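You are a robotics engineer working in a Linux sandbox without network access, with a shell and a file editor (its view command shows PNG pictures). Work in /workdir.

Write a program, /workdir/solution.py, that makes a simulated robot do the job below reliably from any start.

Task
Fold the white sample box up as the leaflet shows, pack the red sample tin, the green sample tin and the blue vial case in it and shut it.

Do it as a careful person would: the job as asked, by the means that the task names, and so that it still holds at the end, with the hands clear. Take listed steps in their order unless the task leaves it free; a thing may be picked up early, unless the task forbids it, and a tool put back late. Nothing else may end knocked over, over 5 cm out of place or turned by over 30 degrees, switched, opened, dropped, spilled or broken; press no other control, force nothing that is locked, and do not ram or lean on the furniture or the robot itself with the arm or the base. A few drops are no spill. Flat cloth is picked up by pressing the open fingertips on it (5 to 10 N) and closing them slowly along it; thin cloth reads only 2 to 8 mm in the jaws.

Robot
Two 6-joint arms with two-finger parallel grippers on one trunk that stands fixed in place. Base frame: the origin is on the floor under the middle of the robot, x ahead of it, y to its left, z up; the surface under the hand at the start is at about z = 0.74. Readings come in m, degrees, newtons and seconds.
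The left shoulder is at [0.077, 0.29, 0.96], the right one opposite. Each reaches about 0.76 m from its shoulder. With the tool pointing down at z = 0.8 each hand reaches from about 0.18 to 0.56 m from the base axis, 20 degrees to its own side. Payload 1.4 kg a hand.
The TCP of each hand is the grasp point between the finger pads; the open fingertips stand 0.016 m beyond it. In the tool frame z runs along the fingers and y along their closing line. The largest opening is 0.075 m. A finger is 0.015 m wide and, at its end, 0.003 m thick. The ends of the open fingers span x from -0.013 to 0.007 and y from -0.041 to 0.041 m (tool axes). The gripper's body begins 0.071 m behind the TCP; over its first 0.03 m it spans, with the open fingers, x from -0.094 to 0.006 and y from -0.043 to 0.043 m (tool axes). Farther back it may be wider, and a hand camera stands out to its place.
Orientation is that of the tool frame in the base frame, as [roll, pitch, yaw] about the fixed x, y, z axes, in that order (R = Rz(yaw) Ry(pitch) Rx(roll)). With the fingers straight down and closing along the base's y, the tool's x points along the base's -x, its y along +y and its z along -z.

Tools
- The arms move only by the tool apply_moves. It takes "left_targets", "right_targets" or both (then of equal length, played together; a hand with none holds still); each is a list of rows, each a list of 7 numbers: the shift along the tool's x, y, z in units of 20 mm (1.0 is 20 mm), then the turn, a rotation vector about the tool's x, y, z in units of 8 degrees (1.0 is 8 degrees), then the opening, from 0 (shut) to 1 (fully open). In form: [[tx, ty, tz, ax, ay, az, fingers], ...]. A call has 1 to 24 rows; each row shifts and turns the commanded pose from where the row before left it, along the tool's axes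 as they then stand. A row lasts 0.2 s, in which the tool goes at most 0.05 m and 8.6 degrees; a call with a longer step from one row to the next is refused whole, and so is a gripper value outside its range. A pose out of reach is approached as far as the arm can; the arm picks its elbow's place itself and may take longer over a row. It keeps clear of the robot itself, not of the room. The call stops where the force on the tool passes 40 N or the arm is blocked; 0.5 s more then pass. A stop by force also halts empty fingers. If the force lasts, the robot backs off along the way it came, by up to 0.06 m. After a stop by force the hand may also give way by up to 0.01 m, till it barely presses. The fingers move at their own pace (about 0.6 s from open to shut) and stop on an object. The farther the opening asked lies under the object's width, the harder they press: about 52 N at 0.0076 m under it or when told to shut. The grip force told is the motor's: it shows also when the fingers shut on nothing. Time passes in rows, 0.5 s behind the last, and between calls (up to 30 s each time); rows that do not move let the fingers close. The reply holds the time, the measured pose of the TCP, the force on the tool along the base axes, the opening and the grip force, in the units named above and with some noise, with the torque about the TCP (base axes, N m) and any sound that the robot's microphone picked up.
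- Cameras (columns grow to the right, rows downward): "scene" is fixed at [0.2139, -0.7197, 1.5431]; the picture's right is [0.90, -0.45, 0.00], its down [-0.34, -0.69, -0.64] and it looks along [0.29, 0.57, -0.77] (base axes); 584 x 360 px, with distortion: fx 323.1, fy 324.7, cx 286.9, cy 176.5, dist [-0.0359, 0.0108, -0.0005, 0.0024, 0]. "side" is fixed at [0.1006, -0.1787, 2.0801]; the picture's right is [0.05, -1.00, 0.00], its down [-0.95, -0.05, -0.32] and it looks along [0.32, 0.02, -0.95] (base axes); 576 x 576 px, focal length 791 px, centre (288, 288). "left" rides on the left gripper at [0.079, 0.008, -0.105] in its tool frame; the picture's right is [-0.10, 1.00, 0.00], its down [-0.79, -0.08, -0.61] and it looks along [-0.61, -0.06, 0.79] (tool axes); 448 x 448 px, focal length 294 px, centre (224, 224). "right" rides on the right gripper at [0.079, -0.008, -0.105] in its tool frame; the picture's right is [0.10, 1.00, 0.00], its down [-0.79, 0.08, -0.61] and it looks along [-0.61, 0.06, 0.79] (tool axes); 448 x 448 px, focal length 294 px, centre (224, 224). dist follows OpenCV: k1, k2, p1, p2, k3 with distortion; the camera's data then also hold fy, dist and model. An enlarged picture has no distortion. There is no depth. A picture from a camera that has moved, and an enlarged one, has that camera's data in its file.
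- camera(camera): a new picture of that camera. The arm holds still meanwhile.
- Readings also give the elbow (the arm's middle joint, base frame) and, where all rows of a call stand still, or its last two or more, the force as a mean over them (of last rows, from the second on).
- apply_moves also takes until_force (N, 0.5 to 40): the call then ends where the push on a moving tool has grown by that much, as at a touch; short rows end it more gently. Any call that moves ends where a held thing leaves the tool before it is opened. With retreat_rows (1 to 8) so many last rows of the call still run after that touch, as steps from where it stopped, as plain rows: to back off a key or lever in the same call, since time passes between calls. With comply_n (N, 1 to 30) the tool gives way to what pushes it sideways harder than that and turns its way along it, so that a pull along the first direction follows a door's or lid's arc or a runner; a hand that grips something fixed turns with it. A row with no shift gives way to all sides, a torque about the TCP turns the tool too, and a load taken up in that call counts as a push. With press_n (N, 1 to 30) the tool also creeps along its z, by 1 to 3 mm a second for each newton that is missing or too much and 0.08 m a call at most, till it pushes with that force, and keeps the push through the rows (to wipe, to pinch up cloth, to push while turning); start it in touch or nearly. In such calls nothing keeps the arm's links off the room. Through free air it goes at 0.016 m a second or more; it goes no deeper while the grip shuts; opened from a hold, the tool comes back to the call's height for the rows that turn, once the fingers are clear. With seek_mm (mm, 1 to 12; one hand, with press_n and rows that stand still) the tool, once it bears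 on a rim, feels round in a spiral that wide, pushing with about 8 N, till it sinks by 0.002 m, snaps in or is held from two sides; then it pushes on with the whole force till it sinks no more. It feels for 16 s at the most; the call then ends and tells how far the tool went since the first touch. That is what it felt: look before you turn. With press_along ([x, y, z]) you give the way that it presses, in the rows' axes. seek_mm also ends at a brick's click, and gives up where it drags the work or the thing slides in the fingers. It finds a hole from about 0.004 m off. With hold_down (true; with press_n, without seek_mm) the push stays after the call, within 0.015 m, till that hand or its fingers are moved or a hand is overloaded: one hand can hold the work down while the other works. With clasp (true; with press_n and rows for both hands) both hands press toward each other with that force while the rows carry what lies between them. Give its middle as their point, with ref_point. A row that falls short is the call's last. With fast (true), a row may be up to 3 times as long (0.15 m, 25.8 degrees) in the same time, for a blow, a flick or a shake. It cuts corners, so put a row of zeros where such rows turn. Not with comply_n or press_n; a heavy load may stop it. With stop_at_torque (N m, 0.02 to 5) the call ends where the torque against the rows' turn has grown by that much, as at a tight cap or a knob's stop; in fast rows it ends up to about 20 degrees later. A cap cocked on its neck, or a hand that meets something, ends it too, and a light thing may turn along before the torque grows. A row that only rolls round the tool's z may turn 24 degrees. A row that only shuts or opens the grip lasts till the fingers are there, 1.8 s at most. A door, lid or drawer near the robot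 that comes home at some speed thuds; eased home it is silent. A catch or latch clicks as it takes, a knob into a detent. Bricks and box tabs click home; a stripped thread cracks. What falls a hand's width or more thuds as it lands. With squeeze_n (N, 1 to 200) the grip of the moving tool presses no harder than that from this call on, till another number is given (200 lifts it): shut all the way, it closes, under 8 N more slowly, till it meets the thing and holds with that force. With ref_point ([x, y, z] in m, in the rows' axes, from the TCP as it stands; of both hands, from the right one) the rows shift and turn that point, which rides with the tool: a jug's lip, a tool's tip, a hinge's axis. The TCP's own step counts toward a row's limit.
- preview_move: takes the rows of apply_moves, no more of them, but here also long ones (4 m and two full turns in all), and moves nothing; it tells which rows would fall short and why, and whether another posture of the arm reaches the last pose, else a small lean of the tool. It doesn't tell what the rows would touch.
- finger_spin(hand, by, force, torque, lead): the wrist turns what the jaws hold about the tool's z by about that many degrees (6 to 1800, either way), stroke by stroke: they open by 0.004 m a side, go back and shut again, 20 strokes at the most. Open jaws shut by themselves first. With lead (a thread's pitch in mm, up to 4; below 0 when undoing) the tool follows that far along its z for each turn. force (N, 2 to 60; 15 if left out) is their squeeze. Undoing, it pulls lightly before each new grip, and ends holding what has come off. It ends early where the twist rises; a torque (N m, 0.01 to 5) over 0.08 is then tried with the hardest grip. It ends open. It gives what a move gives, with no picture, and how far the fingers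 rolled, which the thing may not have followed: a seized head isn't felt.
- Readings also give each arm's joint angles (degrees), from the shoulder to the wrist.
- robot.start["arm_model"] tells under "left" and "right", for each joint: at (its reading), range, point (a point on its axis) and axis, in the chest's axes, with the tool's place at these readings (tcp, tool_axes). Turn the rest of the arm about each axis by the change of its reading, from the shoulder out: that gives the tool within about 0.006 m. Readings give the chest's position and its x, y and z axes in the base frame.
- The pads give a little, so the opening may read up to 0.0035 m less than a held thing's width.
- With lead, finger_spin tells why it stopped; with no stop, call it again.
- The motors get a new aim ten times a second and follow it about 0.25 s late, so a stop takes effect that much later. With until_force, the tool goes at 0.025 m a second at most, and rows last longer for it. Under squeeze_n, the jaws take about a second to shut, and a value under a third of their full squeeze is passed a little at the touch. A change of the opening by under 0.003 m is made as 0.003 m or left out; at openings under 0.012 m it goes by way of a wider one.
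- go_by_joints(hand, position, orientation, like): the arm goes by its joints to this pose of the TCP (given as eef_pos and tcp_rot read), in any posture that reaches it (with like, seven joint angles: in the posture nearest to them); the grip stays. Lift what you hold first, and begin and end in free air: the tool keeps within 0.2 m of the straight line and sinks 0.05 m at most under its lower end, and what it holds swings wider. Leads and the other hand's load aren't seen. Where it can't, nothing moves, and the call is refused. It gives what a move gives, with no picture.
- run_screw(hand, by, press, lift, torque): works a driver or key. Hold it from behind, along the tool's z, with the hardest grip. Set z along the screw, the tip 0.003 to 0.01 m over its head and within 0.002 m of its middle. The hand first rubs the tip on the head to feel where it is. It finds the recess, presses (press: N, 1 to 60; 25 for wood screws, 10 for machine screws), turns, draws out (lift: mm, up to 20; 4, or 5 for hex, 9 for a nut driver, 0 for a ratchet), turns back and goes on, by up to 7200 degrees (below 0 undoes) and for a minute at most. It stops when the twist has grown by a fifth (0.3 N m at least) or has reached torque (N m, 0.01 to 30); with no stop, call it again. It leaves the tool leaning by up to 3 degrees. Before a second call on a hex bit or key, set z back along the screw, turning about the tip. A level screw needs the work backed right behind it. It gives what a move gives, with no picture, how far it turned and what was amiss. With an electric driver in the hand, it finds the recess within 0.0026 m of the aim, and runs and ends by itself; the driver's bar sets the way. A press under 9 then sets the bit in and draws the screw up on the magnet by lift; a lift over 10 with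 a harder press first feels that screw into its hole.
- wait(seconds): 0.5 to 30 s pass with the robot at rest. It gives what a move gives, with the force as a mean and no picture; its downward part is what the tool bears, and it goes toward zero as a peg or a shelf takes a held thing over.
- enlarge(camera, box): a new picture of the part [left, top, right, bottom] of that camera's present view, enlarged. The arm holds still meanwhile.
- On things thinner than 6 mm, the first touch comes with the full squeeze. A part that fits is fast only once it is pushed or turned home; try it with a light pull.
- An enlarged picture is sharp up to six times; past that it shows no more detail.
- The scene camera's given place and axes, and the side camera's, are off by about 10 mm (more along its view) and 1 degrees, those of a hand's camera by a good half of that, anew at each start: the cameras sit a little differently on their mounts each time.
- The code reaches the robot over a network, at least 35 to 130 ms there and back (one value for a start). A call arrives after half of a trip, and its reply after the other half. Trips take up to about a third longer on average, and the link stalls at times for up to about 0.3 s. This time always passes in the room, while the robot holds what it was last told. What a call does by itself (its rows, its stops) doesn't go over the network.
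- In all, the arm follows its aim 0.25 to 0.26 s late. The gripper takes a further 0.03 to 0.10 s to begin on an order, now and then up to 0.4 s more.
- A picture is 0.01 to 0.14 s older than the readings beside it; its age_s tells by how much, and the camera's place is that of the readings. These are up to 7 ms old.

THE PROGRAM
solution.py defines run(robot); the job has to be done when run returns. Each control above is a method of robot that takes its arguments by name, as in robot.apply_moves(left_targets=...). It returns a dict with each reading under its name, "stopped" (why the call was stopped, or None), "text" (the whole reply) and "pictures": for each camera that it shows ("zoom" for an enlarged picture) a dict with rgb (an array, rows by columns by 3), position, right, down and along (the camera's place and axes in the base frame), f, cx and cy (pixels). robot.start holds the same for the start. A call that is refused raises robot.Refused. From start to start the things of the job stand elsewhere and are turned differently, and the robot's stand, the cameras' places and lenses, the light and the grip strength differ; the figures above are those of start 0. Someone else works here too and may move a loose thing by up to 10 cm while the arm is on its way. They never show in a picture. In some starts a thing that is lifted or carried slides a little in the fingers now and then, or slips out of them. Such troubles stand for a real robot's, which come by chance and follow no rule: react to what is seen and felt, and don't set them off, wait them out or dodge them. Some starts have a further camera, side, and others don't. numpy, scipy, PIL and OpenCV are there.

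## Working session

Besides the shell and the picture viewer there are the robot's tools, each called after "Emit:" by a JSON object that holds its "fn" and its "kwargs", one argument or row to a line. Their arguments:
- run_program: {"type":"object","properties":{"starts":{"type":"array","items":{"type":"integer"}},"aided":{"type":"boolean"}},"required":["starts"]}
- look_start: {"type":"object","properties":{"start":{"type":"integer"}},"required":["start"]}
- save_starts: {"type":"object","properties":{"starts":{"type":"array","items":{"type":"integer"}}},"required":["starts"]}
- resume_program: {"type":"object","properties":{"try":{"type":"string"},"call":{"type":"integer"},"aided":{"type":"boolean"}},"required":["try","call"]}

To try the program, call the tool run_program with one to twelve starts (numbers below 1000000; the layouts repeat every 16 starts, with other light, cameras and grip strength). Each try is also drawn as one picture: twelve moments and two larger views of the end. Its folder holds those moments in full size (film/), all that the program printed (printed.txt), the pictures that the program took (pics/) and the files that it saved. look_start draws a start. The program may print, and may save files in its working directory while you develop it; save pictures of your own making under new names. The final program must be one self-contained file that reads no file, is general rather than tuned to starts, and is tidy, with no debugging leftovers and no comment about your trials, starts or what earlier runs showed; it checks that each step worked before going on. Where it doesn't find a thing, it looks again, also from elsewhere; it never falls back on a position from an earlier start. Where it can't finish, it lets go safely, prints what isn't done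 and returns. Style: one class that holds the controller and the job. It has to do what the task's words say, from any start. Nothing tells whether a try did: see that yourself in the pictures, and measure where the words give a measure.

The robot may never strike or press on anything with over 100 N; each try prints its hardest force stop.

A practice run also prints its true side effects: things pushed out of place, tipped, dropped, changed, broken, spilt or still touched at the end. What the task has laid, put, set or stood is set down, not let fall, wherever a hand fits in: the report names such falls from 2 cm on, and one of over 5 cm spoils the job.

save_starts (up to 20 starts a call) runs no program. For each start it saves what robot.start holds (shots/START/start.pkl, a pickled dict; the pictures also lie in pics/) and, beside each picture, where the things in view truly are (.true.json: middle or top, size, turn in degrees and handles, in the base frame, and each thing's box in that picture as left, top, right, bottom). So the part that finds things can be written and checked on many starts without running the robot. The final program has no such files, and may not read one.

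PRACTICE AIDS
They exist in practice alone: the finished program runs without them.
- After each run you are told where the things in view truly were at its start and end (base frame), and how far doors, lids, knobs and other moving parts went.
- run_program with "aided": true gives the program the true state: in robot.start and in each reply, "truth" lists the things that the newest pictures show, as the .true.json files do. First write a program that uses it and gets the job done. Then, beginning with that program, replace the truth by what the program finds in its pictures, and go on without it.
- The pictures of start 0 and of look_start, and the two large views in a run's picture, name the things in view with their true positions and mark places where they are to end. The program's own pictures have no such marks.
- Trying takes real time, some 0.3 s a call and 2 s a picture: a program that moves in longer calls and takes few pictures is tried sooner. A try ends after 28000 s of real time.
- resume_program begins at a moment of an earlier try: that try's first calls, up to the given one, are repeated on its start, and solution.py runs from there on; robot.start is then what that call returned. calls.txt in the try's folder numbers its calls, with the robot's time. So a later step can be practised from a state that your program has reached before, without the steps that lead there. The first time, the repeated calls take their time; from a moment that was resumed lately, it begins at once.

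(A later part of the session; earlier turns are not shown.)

Emit:
{"fn": "run_program", "kwargs": {
  "starts": [145,144,147,150,152,153],
  "aided": true
}}

```text
start 145: the program ran to its end; ended at 900 s after 426 calls; force stops 2, the hardest at 40 N; side effects: none; picture: runs/090_start145/film.png
truly, at the start (base frame, m): white sample box middle [0.413, -0.06, 0.741], turned -168.0 degrees; red sample tin middle [0.609, 0.261, 0.75], turned -163.0 degrees; white sample box inside top [0.413, -0.062, 0.743], turned -168.0 degrees; green sample tin middle [0.442, 0.226, 0.75], turned -116.0 degrees; blue vial case middle [0.313, 0.186, 0.75], turned -86.0 degrees; white sample box right side middle [0.304, -0.084, 0.741], turned to 0.0 degrees (shut 90.0, open 0.0); white sample box right front ear middle [0.281, 0.021, 0.741], turned to -0.0 degrees (shut 90.0, open 0.0); white sample box right back ear middle [0.327, -0.187, 0.741], turned to 0.0 degrees (shut 90.0, open 0.0); white sample box front wall middle [0.39, 0.044, 0.741], turned to -0.0 degrees (shut 90.0, open 0.0); white sample box wall top middle [0.384, 0.071, 0.741], turned to -0.0 degrees (shut 90.0, open 0.0); white sample box inner wall middle [0.378, 0.098, 0.741], turned to 0.0 degrees (shut 90.0, open 0.0); white sample box back wall middle [0.435, -0.164, 0.741], turned to -0.0 degrees (shut 90.0, open 0.0); white sample box right lid wing middle [0.359, -0.287, 0.741], turned to 0.0 degrees (shut 90.0, open 0.0); white sample box left side middle [0.521, -0.036, 0.741], turned to 0.0 degrees (shut 90.0, open 0.0); white sample box left front ear middle [0.498, 0.069, 0.741], turned to -0.0 degrees (shut 90.0, open 0.0); white sample box lid middle [0.457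, -0.263, 0.741], turned to 0.0 degrees (shut 90.0, open 0.0)
truly, at the end (base frame, m): white sample box middle [0.407, -0.017, 0.741], turned 179.0 degrees; red sample tin middle [0.378, 0.014, 0.753], turned 106.0 degrees; white sample box inside top [0.407, -0.019, 0.743], turned 179.0 degrees; green sample tin middle [0.379, -0.042, 0.753], turned 166.0 degrees; blue vial case middle [0.442, -0.006, 0.753], turned -90.0 degrees; white sample box wall top middle [0.408, 0.061, 0.791], turned to 89.4 degrees (shut 90.0, open 0.0); white sample box lid flap middle [0.408, 0.053, 0.774], turned to 88.0 degrees (shut 90.0, open 0.0); white sample box front wall middle [0.408, 0.065, 0.766], turned to 89.4 degrees (shut 90.0, open 0.0); white sample box inner wall middle [0.408, 0.057, 0.766], turned to 89.8 degrees (shut 90.0, open 0.0); white sample box right front ear middle [0.351, 0.062, 0.766], turned to 89.6 degrees (shut 90.0, open 0.0); white sample box left front ear middle [0.465, 0.06, 0.766], turned to 89.6 degrees (shut 90.0, open 0.0); white sample box lid middle [0.407, -0.025, 0.792], turned to 91.4 degrees (shut 90.0, open 0.0); white sample box right lid wing middle [0.327, -0.02, 0.773], turned to 95.3 degrees (shut 90.0, open 0.0); white sample box left lid wing middle [0.487, -0.022, 0.773], turned to 95.3 degrees (shut 90.0, open 0.0); white sample box right side middle [0.321, -0.016, 0.766], turned to 90.7 degrees (shut 90.0, open 0.0); white sample box left side middle [0.493, -0.019, 0.766], turned to 90.0 degrees (shut 90.0, open 0.0)
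truly, parts that move: white sample box right side turns from 90 (shut) to 0 (open) degrees: 0 at the start, 0 to 159.7 on the way, 90.7 at the end; white sample box right front ear turns from 90 (shut) to 0 (open) degrees: -0 at the start, -74.3 to 154 on the way, 89.6 at the end; white sample box right back ear turns from 90 (shut) to 0 (open) degrees: 0 at the start, -74.3 to 160 on the way, 89.8 at the end; white sample box front wall turns from 90 (shut) to 0 (open) degrees: -0 at the start, -0.7 to 90.7 on the way, 89.4 at the end; white sample box wall top turns from 90 (shut) to 0 (open) degrees: -0 at the start, -0.7 to 89.8 on the way, 89.4 at the end; white sample box inner wall turns from 90 (shut) to 0 (open) degrees: 0 at the start, -0.1 to 137 on the way, 89.8 at the end; white sample box back wall turns from 90 (shut) to 0 (open) degrees: -0 at the start, -1.4 to 90.5 on the way, 87.4 at the end; white sample box right lid wing turns from 90 (shut) to 0 (open) degrees: 0 at the start, 0 to 164.4 on the way, 95.3 at the end
  34 raise the near side MISHAP a move was cut short (stopped in row 6 (right hand): the force on the tool passed its limit at 40 N (the readings are from after the stop); the
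  40 again: raise the near side
  193 break the crease of the inner wall MISHAP a move was cut short (stopped in row 24 (left hand): the force on the tool passed its limit at 40 N (the readings are from after the stop); the
  198 again: break the crease of the inner wall
DONE t=892 back=87 fw=95 flap=88 lid=91 nw=95 | d [12.2 -1.3 -4.5 0.5] t0

start 144: the program ran to its end; ended at 900 s after 435 calls; force stops 1, the hardest at 40 N; side effects: none; picture: runs/090_start144/film.png
truly, at the start (base frame, m): white sample box middle [0.515, -0.199, 0.741], turned 166.0 degrees; red sample tin middle [0.554, 0.121, 0.75], turned 42.0 degrees; white sample box inside top [0.515, -0.201, 0.743], turned 166.0 degrees; green sample tin middle [0.47, 0.084, 0.75], turned 9.0 degrees; blue vial case middle [0.654, 0.147, 0.75], turned -45.0 degrees; white sample box right side middle [0.407, -0.172, 0.741], turned to 0.0 degrees (shut 90.0, open 0.0); white sample box right front ear middle [0.434, -0.068, 0.741], turned to -0.0 degrees (shut 90.0, open 0.0); white sample box right back ear middle [0.382, -0.274, 0.741], turned to 0.0 degrees (shut 90.0, open 0.0); white sample box front wall middle [0.541, -0.096, 0.741], turned to -0.0 degrees (shut 90.0, open 0.0); white sample box wall top middle [0.548, -0.069, 0.741], turned to -0.0 degrees (shut 90.0, open 0.0); white sample box inner wall middle [0.555, -0.042, 0.741], turned to 0.0 degrees (shut 90.0, open 0.0); white sample box right lid wing middle [0.366, -0.378, 0.741], turned to 0.0 degrees (shut 90.0, open 0.0); white sample box back wall middle [0.489, -0.302, 0.741], turned to -0.0 degrees (shut 90.0, open 0.0)
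truly, at the end (base frame, m): white sample box middle [0.407, -0.009, 0.741], turned -180.0 degrees; red sample tin middle [0.375, 0.022, 0.753], turned -48.0 degrees; white sample box inside top [0.407, -0.011, 0.743], turned -180.0 degrees; green sample tin middle [0.379, -0.035, 0.753], turned -69.0 degrees; blue vial case middle [0.443, 0.003, 0.753], turned -90.0 degrees; white sample box wall top middle [0.407, 0.069, 0.791], turned to 88.7 degrees (shut 90.0, open 0.0); white sample box lid flap middle [0.407, 0.061, 0.771], turned to 87.3 degrees (shut 90.0, open 0.0); white sample box front wall middle [0.407, 0.073, 0.766], turned to 89.4 degrees (shut 90.0, open 0.0); white sample box inner wall middle [0.407, 0.065, 0.767], turned to 90.5 degrees (shut 90.0, open 0.0); white sample box right front ear middle [0.35, 0.069, 0.766], turned to 89.6 degrees (shut 90.0, open 0.0); white sample box left front ear middle [0.464, 0.069, 0.766], turned to 89.6 degrees (shut 90.0, open 0.0); white sample box lid middle [0.407, -0.016, 0.791], turned to 92.3 degrees (shut 90.0, open 0.0); white sample box right lid wing middle [0.327, -0.013, 0.772], turned to 95.4 degrees (shut 90.0, open 0.0); white sample box left lid wing middle [0.486, -0.013, 0.772], turned to 98.1 degrees (shut 90.0, open 0.0); white sample box right side middle [0.321, -0.009, 0.766], turned to 90.3 degrees (shut 90.0, open 0.0); white sample box left side middle [0.494, -0.009, 0.766], turned to 90.2 degrees (shut 90.0, open 0.0)
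truly, parts that move: white sample box right side turns from 90 (shut) to 0 (open) degrees: 0 at the start, 0 to 159.6 on the way, 90.3 at the end; white sample box right front ear turns from 90 (shut) to 0 (open) degrees: -0 at the start, -74 to 154.3 on the way, 89.6 at the end; white sample box right back ear turns from 90 (shut) to 0 (open) degrees: 0 at the start, -74 to 159.7 on the way, 89.6 at the end; white sample box front wall turns from 90 (shut) to 0 (open) degrees: -0 at the start, -0.9 to 90.7 on the way, 89.4 at the end; white sample box wall top turns from 90 (shut) to 0 (open) degrees: -0 at the start, -0.5 to 90.5 on the way, 88.7 at the end; white sample box inner wall turns from 90 (shut) to 0 (open) degrees: 0 at the start, 0 to 137.8 on the way, 90.5 at the end; white sample box right lid wing turns from 90 (shut) to 0 (open) degrees: 0 at the start, 0 to 164.6 on the way, 95.4 at the end; white sample box back wall turns from 90 (shut) to 0 (open) degrees: -0 at the start, -1.6 to 90.5 on the way, 87.4 at the end
  46 slide the blank along the table MISHAP a move was cut short (stopped in row 8 (right hand): the force on the tool passed its limit at 40 N (the readings are from after the stop); the
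  52 again: slide the blank along the table
  306 again: fold the far wing
DONE t=891 back=87 fw=98 flap=87 lid=92 nw=95 | d [ 1.9 -2.6 -2.  0.3] t0

start 147: the program ran to its end; ended at 851 s after 401 calls; force stops 0; side effects: none; picture: runs/090_start147/film.png
truly, at the start (base frame, m): white sample box middle [0.458, -0.235, 0.741], turned 169.0 degrees; red sample tin middle [0.377, 0.067, 0.75], turned 139.0 degrees; white sample box inside top [0.458, -0.237, 0.743], turned 169.0 degrees; green sample tin middle [0.39, 0.223, 0.75], turned 59.0 degrees; blue vial case middle [0.557, 0.104, 0.75], turned 110.0 degrees; white sample box right front ear middle [0.37, -0.109, 0.741], turned to -0.0 degrees (shut 90.0, open 0.0); white sample box right side middle [0.349, -0.214, 0.741], turned to 0.0 degrees (shut 90.0, open 0.0); white sample box right back ear middle [0.33, -0.318, 0.741], turned to 0.0 degrees (shut 90.0, open 0.0); white sample box front wall middle [0.478, -0.131, 0.741], turned to -0.0 degrees (shut 90.0, open 0.0); white sample box wall top middle [0.484, -0.103, 0.741], turned to -0.0 degrees (shut 90.0, open 0.0); white sample box inner wall middle [0.489, -0.077, 0.741], turned to 0.0 degrees (shut 90.0, open 0.0); white sample box back wall middle [0.438, -0.34, 0.741], turned to -0.0 degrees (shut 90.0, open 0.0); white sample box right lid wing middle [0.32, -0.423, 0.741], turned to 0.0 degrees (shut 90.0, open 0.0); white sample box left front ear middle [0.588, -0.151, 0.741], turned to -0.0 degrees (shut 90.0, open 0.0); white sample box left side middle [0.568, -0.256, 0.741], turned to 0.0 degrees (shut 90.0, open 0.0); white sample box lid middle [0.419, -0.439, 0.741], turned to 0.0 degrees (shut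 90.0, open 0.0)
truly, at the end (base frame, m): white sample box middle [0.387, -0.002, 0.741], turned -179.0 degrees; red sample tin middle [0.355, 0.027, 0.753], turned 46.0 degrees; white sample box inside top [0.387, -0.004, 0.743], turned -179.0 degrees; green sample tin middle [0.356, -0.031, 0.753], turned -21.0 degrees; blue vial case middle [0.419, 0.01, 0.753], turned 91.0 degrees; white sample box wall top middle [0.386, 0.076, 0.791], turned to 89.1 degrees (shut 90.0, open 0.0); white sample box lid flap middle [0.386, 0.068, 0.771], turned to 86.9 degrees (shut 90.0, open 0.0); white sample box front wall middle [0.386, 0.08, 0.766], turned to 89.4 degrees (shut 90.0, open 0.0); white sample box inner wall middle [0.386, 0.073, 0.766], turned to 90.3 degrees (shut 90.0, open 0.0); white sample box right front ear middle [0.328, 0.075, 0.766], turned to 89.6 degrees (shut 90.0, open 0.0); white sample box left front ear middle [0.443, 0.077, 0.766], turned to 89.6 degrees (shut 90.0, open 0.0); white sample box lid middle [0.387, -0.009, 0.791], turned to 92.4 degrees (shut 90.0, open 0.0); white sample box right lid wing middle [0.307, -0.008, 0.772], turned to 94.2 degrees (shut 90.0, open 0.0); white sample box left lid wing middle [0.467, -0.005, 0.772], turned to 96.5 degrees (shut 90.0, open 0.0); white sample box right side middle [0.301, -0.004, 0.766], turned to 89.9 degrees (shut 90.0, open 0.0); white sample box left side middle [0.474, -0.001, 0.766], turned to 90.1 degrees (shut 90.0, open 0.0)
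truly, parts that move: white sample box right front ear turns from 90 (shut) to 0 (open) degrees: -0 at the start, -73.5 to 154.1 on the way, 89.6 at the end; white sample box right side turns from 90 (shut) to 0 (open) degrees: 0 at the start, 0 to 159.4 on the way, 89.9 at the end; white sample box right back ear turns from 90 (shut) to 0 (open) degrees: 0 at the start, -73.4 to 159.7 on the way, 89.5 at the end; white sample box front wall turns from 90 (shut) to 0 (open) degrees: -0 at the start, -0.8 to 90.7 on the way, 89.4 at the end; white sample box wall top turns from 90 (shut) to 0 (open) degrees: -0 at the start, -0.4 to 90 on the way, 89.1 at the end; white sample box inner wall turns from 90 (shut) to 0 (open) degrees: 0 at the start, -0.1 to 136 on the way, 90.3 at the end; white sample box back wall turns from 90 (shut) to 0 (open) degrees: -0 at the start, -1.2 to 90.5 on the way, 87.4 at the end; white sample box right lid wing turns from 90 (shut) to 0 (open) degrees: 0 at the start, 0 to 162.9 on the way, 94.2 at the end
DONE t=842 back=87 fw=96 flap=87 lid=92 nw=94 | d [-2.1 8.6 -2.6 1.6] t0

start 150: the program ran to its end; ended at 893 s after 417 calls; force stops 1, the hardest at 40 N; side effects: none; picture: runs/090_start150/film.png
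truly, at the start (base frame, m): white sample box middle [0.353, -0.139, 0.741], turned -156.0 degrees; red sample tin middle [0.654, 0.135, 0.75], turned -54.0 degrees; white sample box inside top [0.354, -0.141, 0.743], turned -156.0 degrees; green sample tin middle [0.516, 0.075, 0.75], turned -105.0 degrees; blue vial case middle [0.432, 0.291, 0.75], turned -61.0 degrees; white sample box left front ear middle [0.411, 0.004, 0.741], turned to -0.0 degrees (shut 90.0, open 0.0); white sample box inner wall middle [0.288, 0.009, 0.741], turned to 0.0 degrees (shut 90.0, open 0.0); white sample box right front ear middle [0.208, -0.086, 0.741], turned to -0.0 degrees (shut 90.0, open 0.0); white sample box wall top middle [0.299, -0.016, 0.741], turned to -0.0 degrees (shut 90.0, open 0.0); white sample box right side middle [0.251, -0.184, 0.741], turned to 0.0 degrees (shut 90.0, open 0.0); white sample box front wall middle [0.31, -0.042, 0.741], turned to -0.0 degrees (shut 90.0, open 0.0); white sample box right back ear middle [0.294, -0.281, 0.741], turned to 0.0 degrees (shut 90.0, open 0.0); white sample box back wall middle [0.396, -0.237, 0.741], turned to -0.0 degrees (shut 90.0, open 0.0); white sample box left side middle [0.455, -0.095, 0.741], turned to 0.0 degrees (shut 90.0, open 0.0); white sample box left back ear middle [0.497, -0.191, 0.741], turned to 0.0 degrees (shut 90.0, open 0.0); white sample box right lid wing middle [0.345, -0.373, 0.741], turned to 0.0 degrees (shut 90.0, open 0.0)
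truly, at the end (base frame, m): white sample box middle [0.403, -0.001, 0.741], turned -179.0 degrees; red sample tin middle [0.372, 0.031, 0.753], turned -144.0 degrees; white sample box inside top [0.403, -0.003, 0.743], turned -179.0 degrees; green sample tin middle [0.373, -0.025, 0.753], turned 120.0 degrees; blue vial case middle [0.437, 0.013, 0.753], turned -90.0 degrees; white sample box wall top middle [0.403, 0.078, 0.791], turned to 87.3 degrees (shut 90.0, open 0.0); white sample box lid flap middle [0.403, 0.069, 0.774], turned to 88.1 degrees (shut 90.0, open 0.0); white sample box front wall middle [0.402, 0.081, 0.766], turned to 89.4 degrees (shut 90.0, open 0.0); white sample box inner wall middle [0.403, 0.074, 0.767], turned to 91.9 degrees (shut 90.0, open 0.0); white sample box right front ear middle [0.345, 0.077, 0.766], turned to 89.6 degrees (shut 90.0, open 0.0); white sample box left front ear middle [0.46, 0.078, 0.766], turned to 89.6 degrees (shut 90.0, open 0.0); white sample box lid middle [0.403, -0.008, 0.792], turned to 91.4 degrees (shut 90.0, open 0.0); white sample box right lid wing middle [0.323, -0.005, 0.773], turned to 95.4 degrees (shut 90.0, open 0.0); white sample box left lid wing middle [0.483, -0.004, 0.773], turned to 96.0 degrees (shut 90.0, open 0.0); white sample box right side middle [0.317, -0.002, 0.766], turned to 90.3 degrees (shut 90.0, open 0.0); white sample box left side middle [0.49, 0.0, 0.766], turned to 90.3 degrees (shut 90.0, open 0.0)
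truly, parts that move: white sample box left front ear turns from 90 (shut) to 0 (open) degrees: -0 at the start, -75.6 to 151.6 on the way, 89.6 at the end; white sample box inner wall turns from 90 (shut) to 0 (open) degrees: 0 at the start, 0 to 139.7 on the way, 91.9 at the end; white sample box right front ear turns from 90 (shut) to 0 (open) degrees: -0 at the start, -74.2 to 154.1 on the way, 89.6 at the end; white sample box wall top turns from 90 (shut) to 0 (open) degrees: -0 at the start, -0.4 to 88.9 on the way, 87.3 at the end; white sample box right side turns from 90 (shut) to 0 (open) degrees: 0 at the start, 0 to 159.6 on the way, 90.3 at the end; white sample box front wall turns from 90 (shut) to 0 (open) degrees: -0 at the start, -0.6 to 90.7 on the way, 89.4 at the end; white sample box right back ear turns from 90 (shut) to 0 (open) degrees: 0 at the start, -74.1 to 160.6 on the way, 89.5 at the end; white sample box back wall turns from 90 (shut) to 0 (open) degrees: -0 at the start, -1.3 to 90.6 on the way, 87.3 at the end
  40 raise the far side MISHAP a move was cut short (left hand out of reach, approached as far as the arm can: row 16 (row 16: the arm would meet the robot's body; short by 0
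  46 again: raise the far side
  99 break the crease of the near wing MISHAP a move was cut short (stopped in row 2 (right hand): the force on the tool passed its limit at 40 N (the readings are from after the stop); the
  105 again: break the crease of the near wing
DONE t=883 back=87 fw=96 flap=88 inner=92 lid=91 nw=95 top=87 | d [ 7.9 3.8 -2.4 1.7] t0

start 152: the program ran to its end; ended at 510 s after 263 calls; force stops 0; side effects: none; picture: runs/090_start152/film.png
truly, at the start (base frame, m): white sample box middle [0.507, -0.041, 0.741], turned -151.0 degrees; red sample tin middle [0.384, 0.182, 0.75], turned 111.0 degrees; white sample box inside top [0.508, -0.043, 0.743], turned -151.0 degrees; green sample tin middle [0.413, 0.282, 0.75], turned 154.0 degrees; blue vial case middle [0.551, 0.266, 0.75], turned -39.0 degrees; white sample box right front ear middle [0.358, -0.002, 0.741], turned to -0.0 degrees (shut 90.0, open 0.0); white sample box right side middle [0.41, -0.096, 0.741], turned to 0.0 degrees (shut 90.0, open 0.0); white sample box front wall middle [0.455, 0.051, 0.741], turned to -0.0 degrees (shut 90.0, open 0.0); white sample box wall top middle [0.441, 0.076, 0.741], turned to -0.0 degrees (shut 90.0, open 0.0); white sample box right back ear middle [0.462, -0.188, 0.741], turned to 0.0 degrees (shut 90.0, open 0.0); white sample box inner wall middle [0.428, 0.099, 0.741], turned to 0.0 degrees (shut 90.0, open 0.0); white sample box back wall middle [0.559, -0.134, 0.741], turned to -0.0 degrees (shut 90.0, open 0.0); white sample box left front ear middle [0.551, 0.107, 0.741], turned to -0.0 degrees (shut 90.0, open 0.0); white sample box right lid wing middle [0.522, -0.274, 0.741], turned to 0.0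 degrees (shut 90.0, open 0.0); white sample box left side middle [0.604, 0.013, 0.741], turned to 0.0 degrees (shut 90.0, open 0.0); white sample box lid middle [0.608, -0.222, 0.741], turned to 0.0 degrees (shut 90.0, open 0.0)
truly, at the end (base frame, m): white sample box middle [0.403, -0.001, 0.742], turned -179.0 degrees; red sample tin middle [0.352, 0.24, 0.75], turned 113.0 degrees; white sample box inside top [0.403, -0.003, 0.743], turned -179.0 degrees; green sample tin middle [0.413, 0.282, 0.75], turned 154.0 degrees; blue vial case middle [0.551, 0.266, 0.75], turned -39.0 degrees; white sample box left front ear middle [0.507, 0.102, 0.765], turned to -39.8 degrees (shut 90.0, open 0.0); white sample box left side middle [0.491, 0.001, 0.766], turned to 86.6 degrees (shut 90.0, open 0.0); white sample box front wall middle [0.401, 0.105, 0.742], turned to 0.8 degrees (shut 90.0, open 0.0); white sample box wall top middle [0.4, 0.133, 0.742], turned to -0.4 degrees (shut 90.0, open 0.0); white sample box inner wall middle [0.399, 0.159, 0.75], turned to 18.6 degrees (shut 90.0, open 0.0); white sample box lid flap middle [0.41, -0.303, 0.751], turned to 27.4 degrees (shut 90.0, open 0.0); white sample box right lid wing middle [0.309, -0.214, 0.749], turned to 24.7 degrees (shut 90.0, open 0.0); white sample box left back ear middle [0.465, -0.078, 0.768], turned to 90.7 degrees (shut 90.0, open 0.0); white sample box right front ear middle [0.296, 0.098, 0.766], turned to -38.5 degrees (shut 90.0, open 0.0); white sample box lid middle [0.408, -0.208, 0.741], turned to 0.1 degrees (shut 90.0, open 0.0); white sample box right side middle [0.317, -0.003, 0.766], turned to 89.9 degrees (shut 90.0, open 0.0)
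truly, parts that move: white sample box right front ear turns from 90 (shut) to 0 (open) degrees: -0 at the start, -74.2 to 0.3 on the way, -38.5 at the end; white sample box right side turns from 90 (shut) to 0 (open) degrees: 0 at the start, 0 to 159.6 on the way, 89.9 at the end; white sample box front wall turns from 90 (shut) to 0 (open) degrees: -0 at the start, -0.2 to 1.4 on the way, 0.8 at the end; white sample box wall top turns from 90 (shut) to 0 (open) degrees: -0 at the start, -0.7 to 1.7 on the way, -0.4 at the end; white sample box right back ear turns from 90 (shut) to 0 (open) degrees: 0 at the start, -74.2 to 158.7 on the way, 91.9 at the end; white sample box inner wall turns from 90 (shut) to 0 (open) degrees: 0 at the start, -0.1 to 41.2 on the way, 18.6 at the end; white sample box back wall turns from 90 (shut) to 0 (open) degrees: -0 at the start, -1.2 to 0.4 on the way, -0.1 at the end; white sample box left front ear turns from 90 (shut) to 0 (open) degrees: -0 at the start, -75.9 to 0.4 on the way, -39.8 at the end
  208 fold in the far front ear MISHAP a pose is out of reach
  214 again: fold in the far front ear
  220 fold in the far front ear MISHAP a pose is out of reach
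  225 again: fold in the far front ear
  226 fold in the far front ear MISHAP a pose is out of reach
  231 again: fold in the far front ear
  232 fold in the far front ear MISHAP a pose is out of reach
  237 again: fold in the far front ear
  237 fold in the far front ear MISHAP a pose is out of reach
  242 again: fold in the far front ear
  242 fold in the far front ear MISHAP a pose is out of reach
  247 again: fold in the far front ear
  247 fold in the far front ear MISHAP a pose is out of reach
  252 again: fold in the far front ear
  252 fold in the far front ear MISHAP a pose is out of reach
FAILED 257 25 could not fold in the far front ear: a pose is out of reach ffe=-40 fs=87 fw=29 front=1 inner=19 nbe=92 nw=25 | d [-13.4 20.1 -1.6  2.9] t0

start 153: the program ran to its end; ended at 859 s after 399 calls; force stops 0; side effects: none; picture: runs/090_start153/film.png
truly, at the start (base frame, m): white sample box middle [0.389, -0.34, 0.741], turned 174.0 degrees; red sample tin middle [0.404, 0.111, 0.75], turned -51.0 degrees; white sample box inside top [0.389, -0.341, 0.743], turned 174.0 degrees; green sample tin middle [0.264, 0.038, 0.75], turned 5.0 degrees; blue vial case middle [0.509, 0.11, 0.75], turned -125.0 degrees; white sample box right front ear middle [0.29, -0.221, 0.741], turned to -0.0 degrees (shut 90.0, open 0.0); white sample box front wall middle [0.4, -0.234, 0.741], turned to -0.0 degrees (shut 90.0, open 0.0); white sample box wall top middle [0.403, -0.206, 0.741], turned to -0.0 degrees (shut 90.0, open 0.0); white sample box inner wall middle [0.406, -0.179, 0.741], turned to 0.0 degrees (shut 90.0, open 0.0); white sample box right side middle [0.278, -0.328, 0.741], turned to 0.0 degrees (shut 90.0, open 0.0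); white sample box left front ear middle [0.51, -0.244, 0.741], turned to -0.0 degrees (shut 90.0, open 0.0); white sample box left side middle [0.5, -0.351, 0.741], turned to 0.0 degrees (shut 90.0, open 0.0); white sample box right back ear middle [0.268, -0.433, 0.741], turned to 0.0 degrees (shut 90.0, open 0.0); white sample box back wall middle [0.378, -0.445, 0.741], turned to -0.0 degrees (shut 90.0, open 0.0); white sample box left back ear middle [0.488, -0.456, 0.741], turned to 0.0 degrees (shut 90.0, open 0.0); white sample box right lid wing middle [0.267, -0.539, 0.741], turned to 0.0 degrees (shut 90.0, open 0.0)
truly, at the end (base frame, m): white sample box middle [0.385, -0.001, 0.741], turned -180.0 degrees; red sample tin middle [0.353, 0.034, 0.753], turned -136.0 degrees; white sample box inside top [0.385, -0.003, 0.743], turned -180.0 degrees; green sample tin middle [0.355, -0.026, 0.753], turned -67.0 degrees; blue vial case middle [0.417, 0.014, 0.753], turned 90.0 degrees; white sample box wall top middle [0.384, 0.078, 0.791], turned to 88.8 degrees (shut 90.0, open 0.0); white sample box lid flap middle [0.384, 0.069, 0.77], turned to 87.0 degrees (shut 90.0, open 0.0); white sample box front wall middle [0.384, 0.081, 0.766], turned to 89.4 degrees (shut 90.0, open 0.0); white sample box inner wall middle [0.384, 0.074, 0.767], turned to 90.3 degrees (shut 90.0, open 0.0); white sample box right front ear middle [0.327, 0.077, 0.766], turned to 89.6 degrees (shut 90.0, open 0.0); white sample box left front ear middle [0.442, 0.078, 0.766], turned to 89.6 degrees (shut 90.0, open 0.0); white sample box lid middle [0.385, -0.008, 0.79], turned to 92.6 degrees (shut 90.0, open 0.0); white sample box right lid wing middle [0.305, -0.005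, 0.772], turned to 96.1 degrees (shut 90.0, open 0.0); white sample box left lid wing middle [0.465, -0.004, 0.772], turned to 94.9 degrees (shut 90.0, open 0.0); white sample box right side middle [0.298, -0.001, 0.766], turned to 90.1 degrees (shut 90.0, open 0.0); white sample box left side middle [0.472, 0.0, 0.766], turned to 89.3 degrees (shut 90.0, open 0.0)
truly, parts that move: white sample box right front ear turns from 90 (shut) to 0 (open) degrees: -0 at the start, -74.3 to 154.1 on the way, 89.6 at the end; white sample box front wall turns from 90 (shut) to 0 (open) degrees: -0 at the start, -1.2 to 90.7 on the way, 89.4 at the end; white sample box wall top turns from 90 (shut) to 0 (open) degrees: -0 at the start, -0.7 to 90.1 on the way, 88.8 at the end; white sample box inner wall turns from 90 (shut) to 0 (open) degrees: 0 at the start, 0 to 138.1 on the way, 90.3 at the end; white sample box right side turns from 90 (shut) to 0 (open) degrees: 0 at the start, 0 to 159.7 on the way, 90.1 at the end; white sample box left front ear turns from 90 (shut) to 0 (open) degrees: -0 at the start, -74.6 to 150.7 on the way, 89.6 at the end; white sample box left side turns from 90 (shut) to 0 (open) degrees: 0 at the start, 0 to 159.8 on the way, 89.3 at the end; white sample box right back ear turns from 90 (shut) to 0 (open) degrees: 0 at the start, -74.2 to 159.6 on the way, 89.5 at the end
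  284 again: fold the far wing
DONE t=850 back=88 fw=95 flap=87 lid=93 nw=96 | d [-0.3 -0. -1.8 -0. ] t0
```

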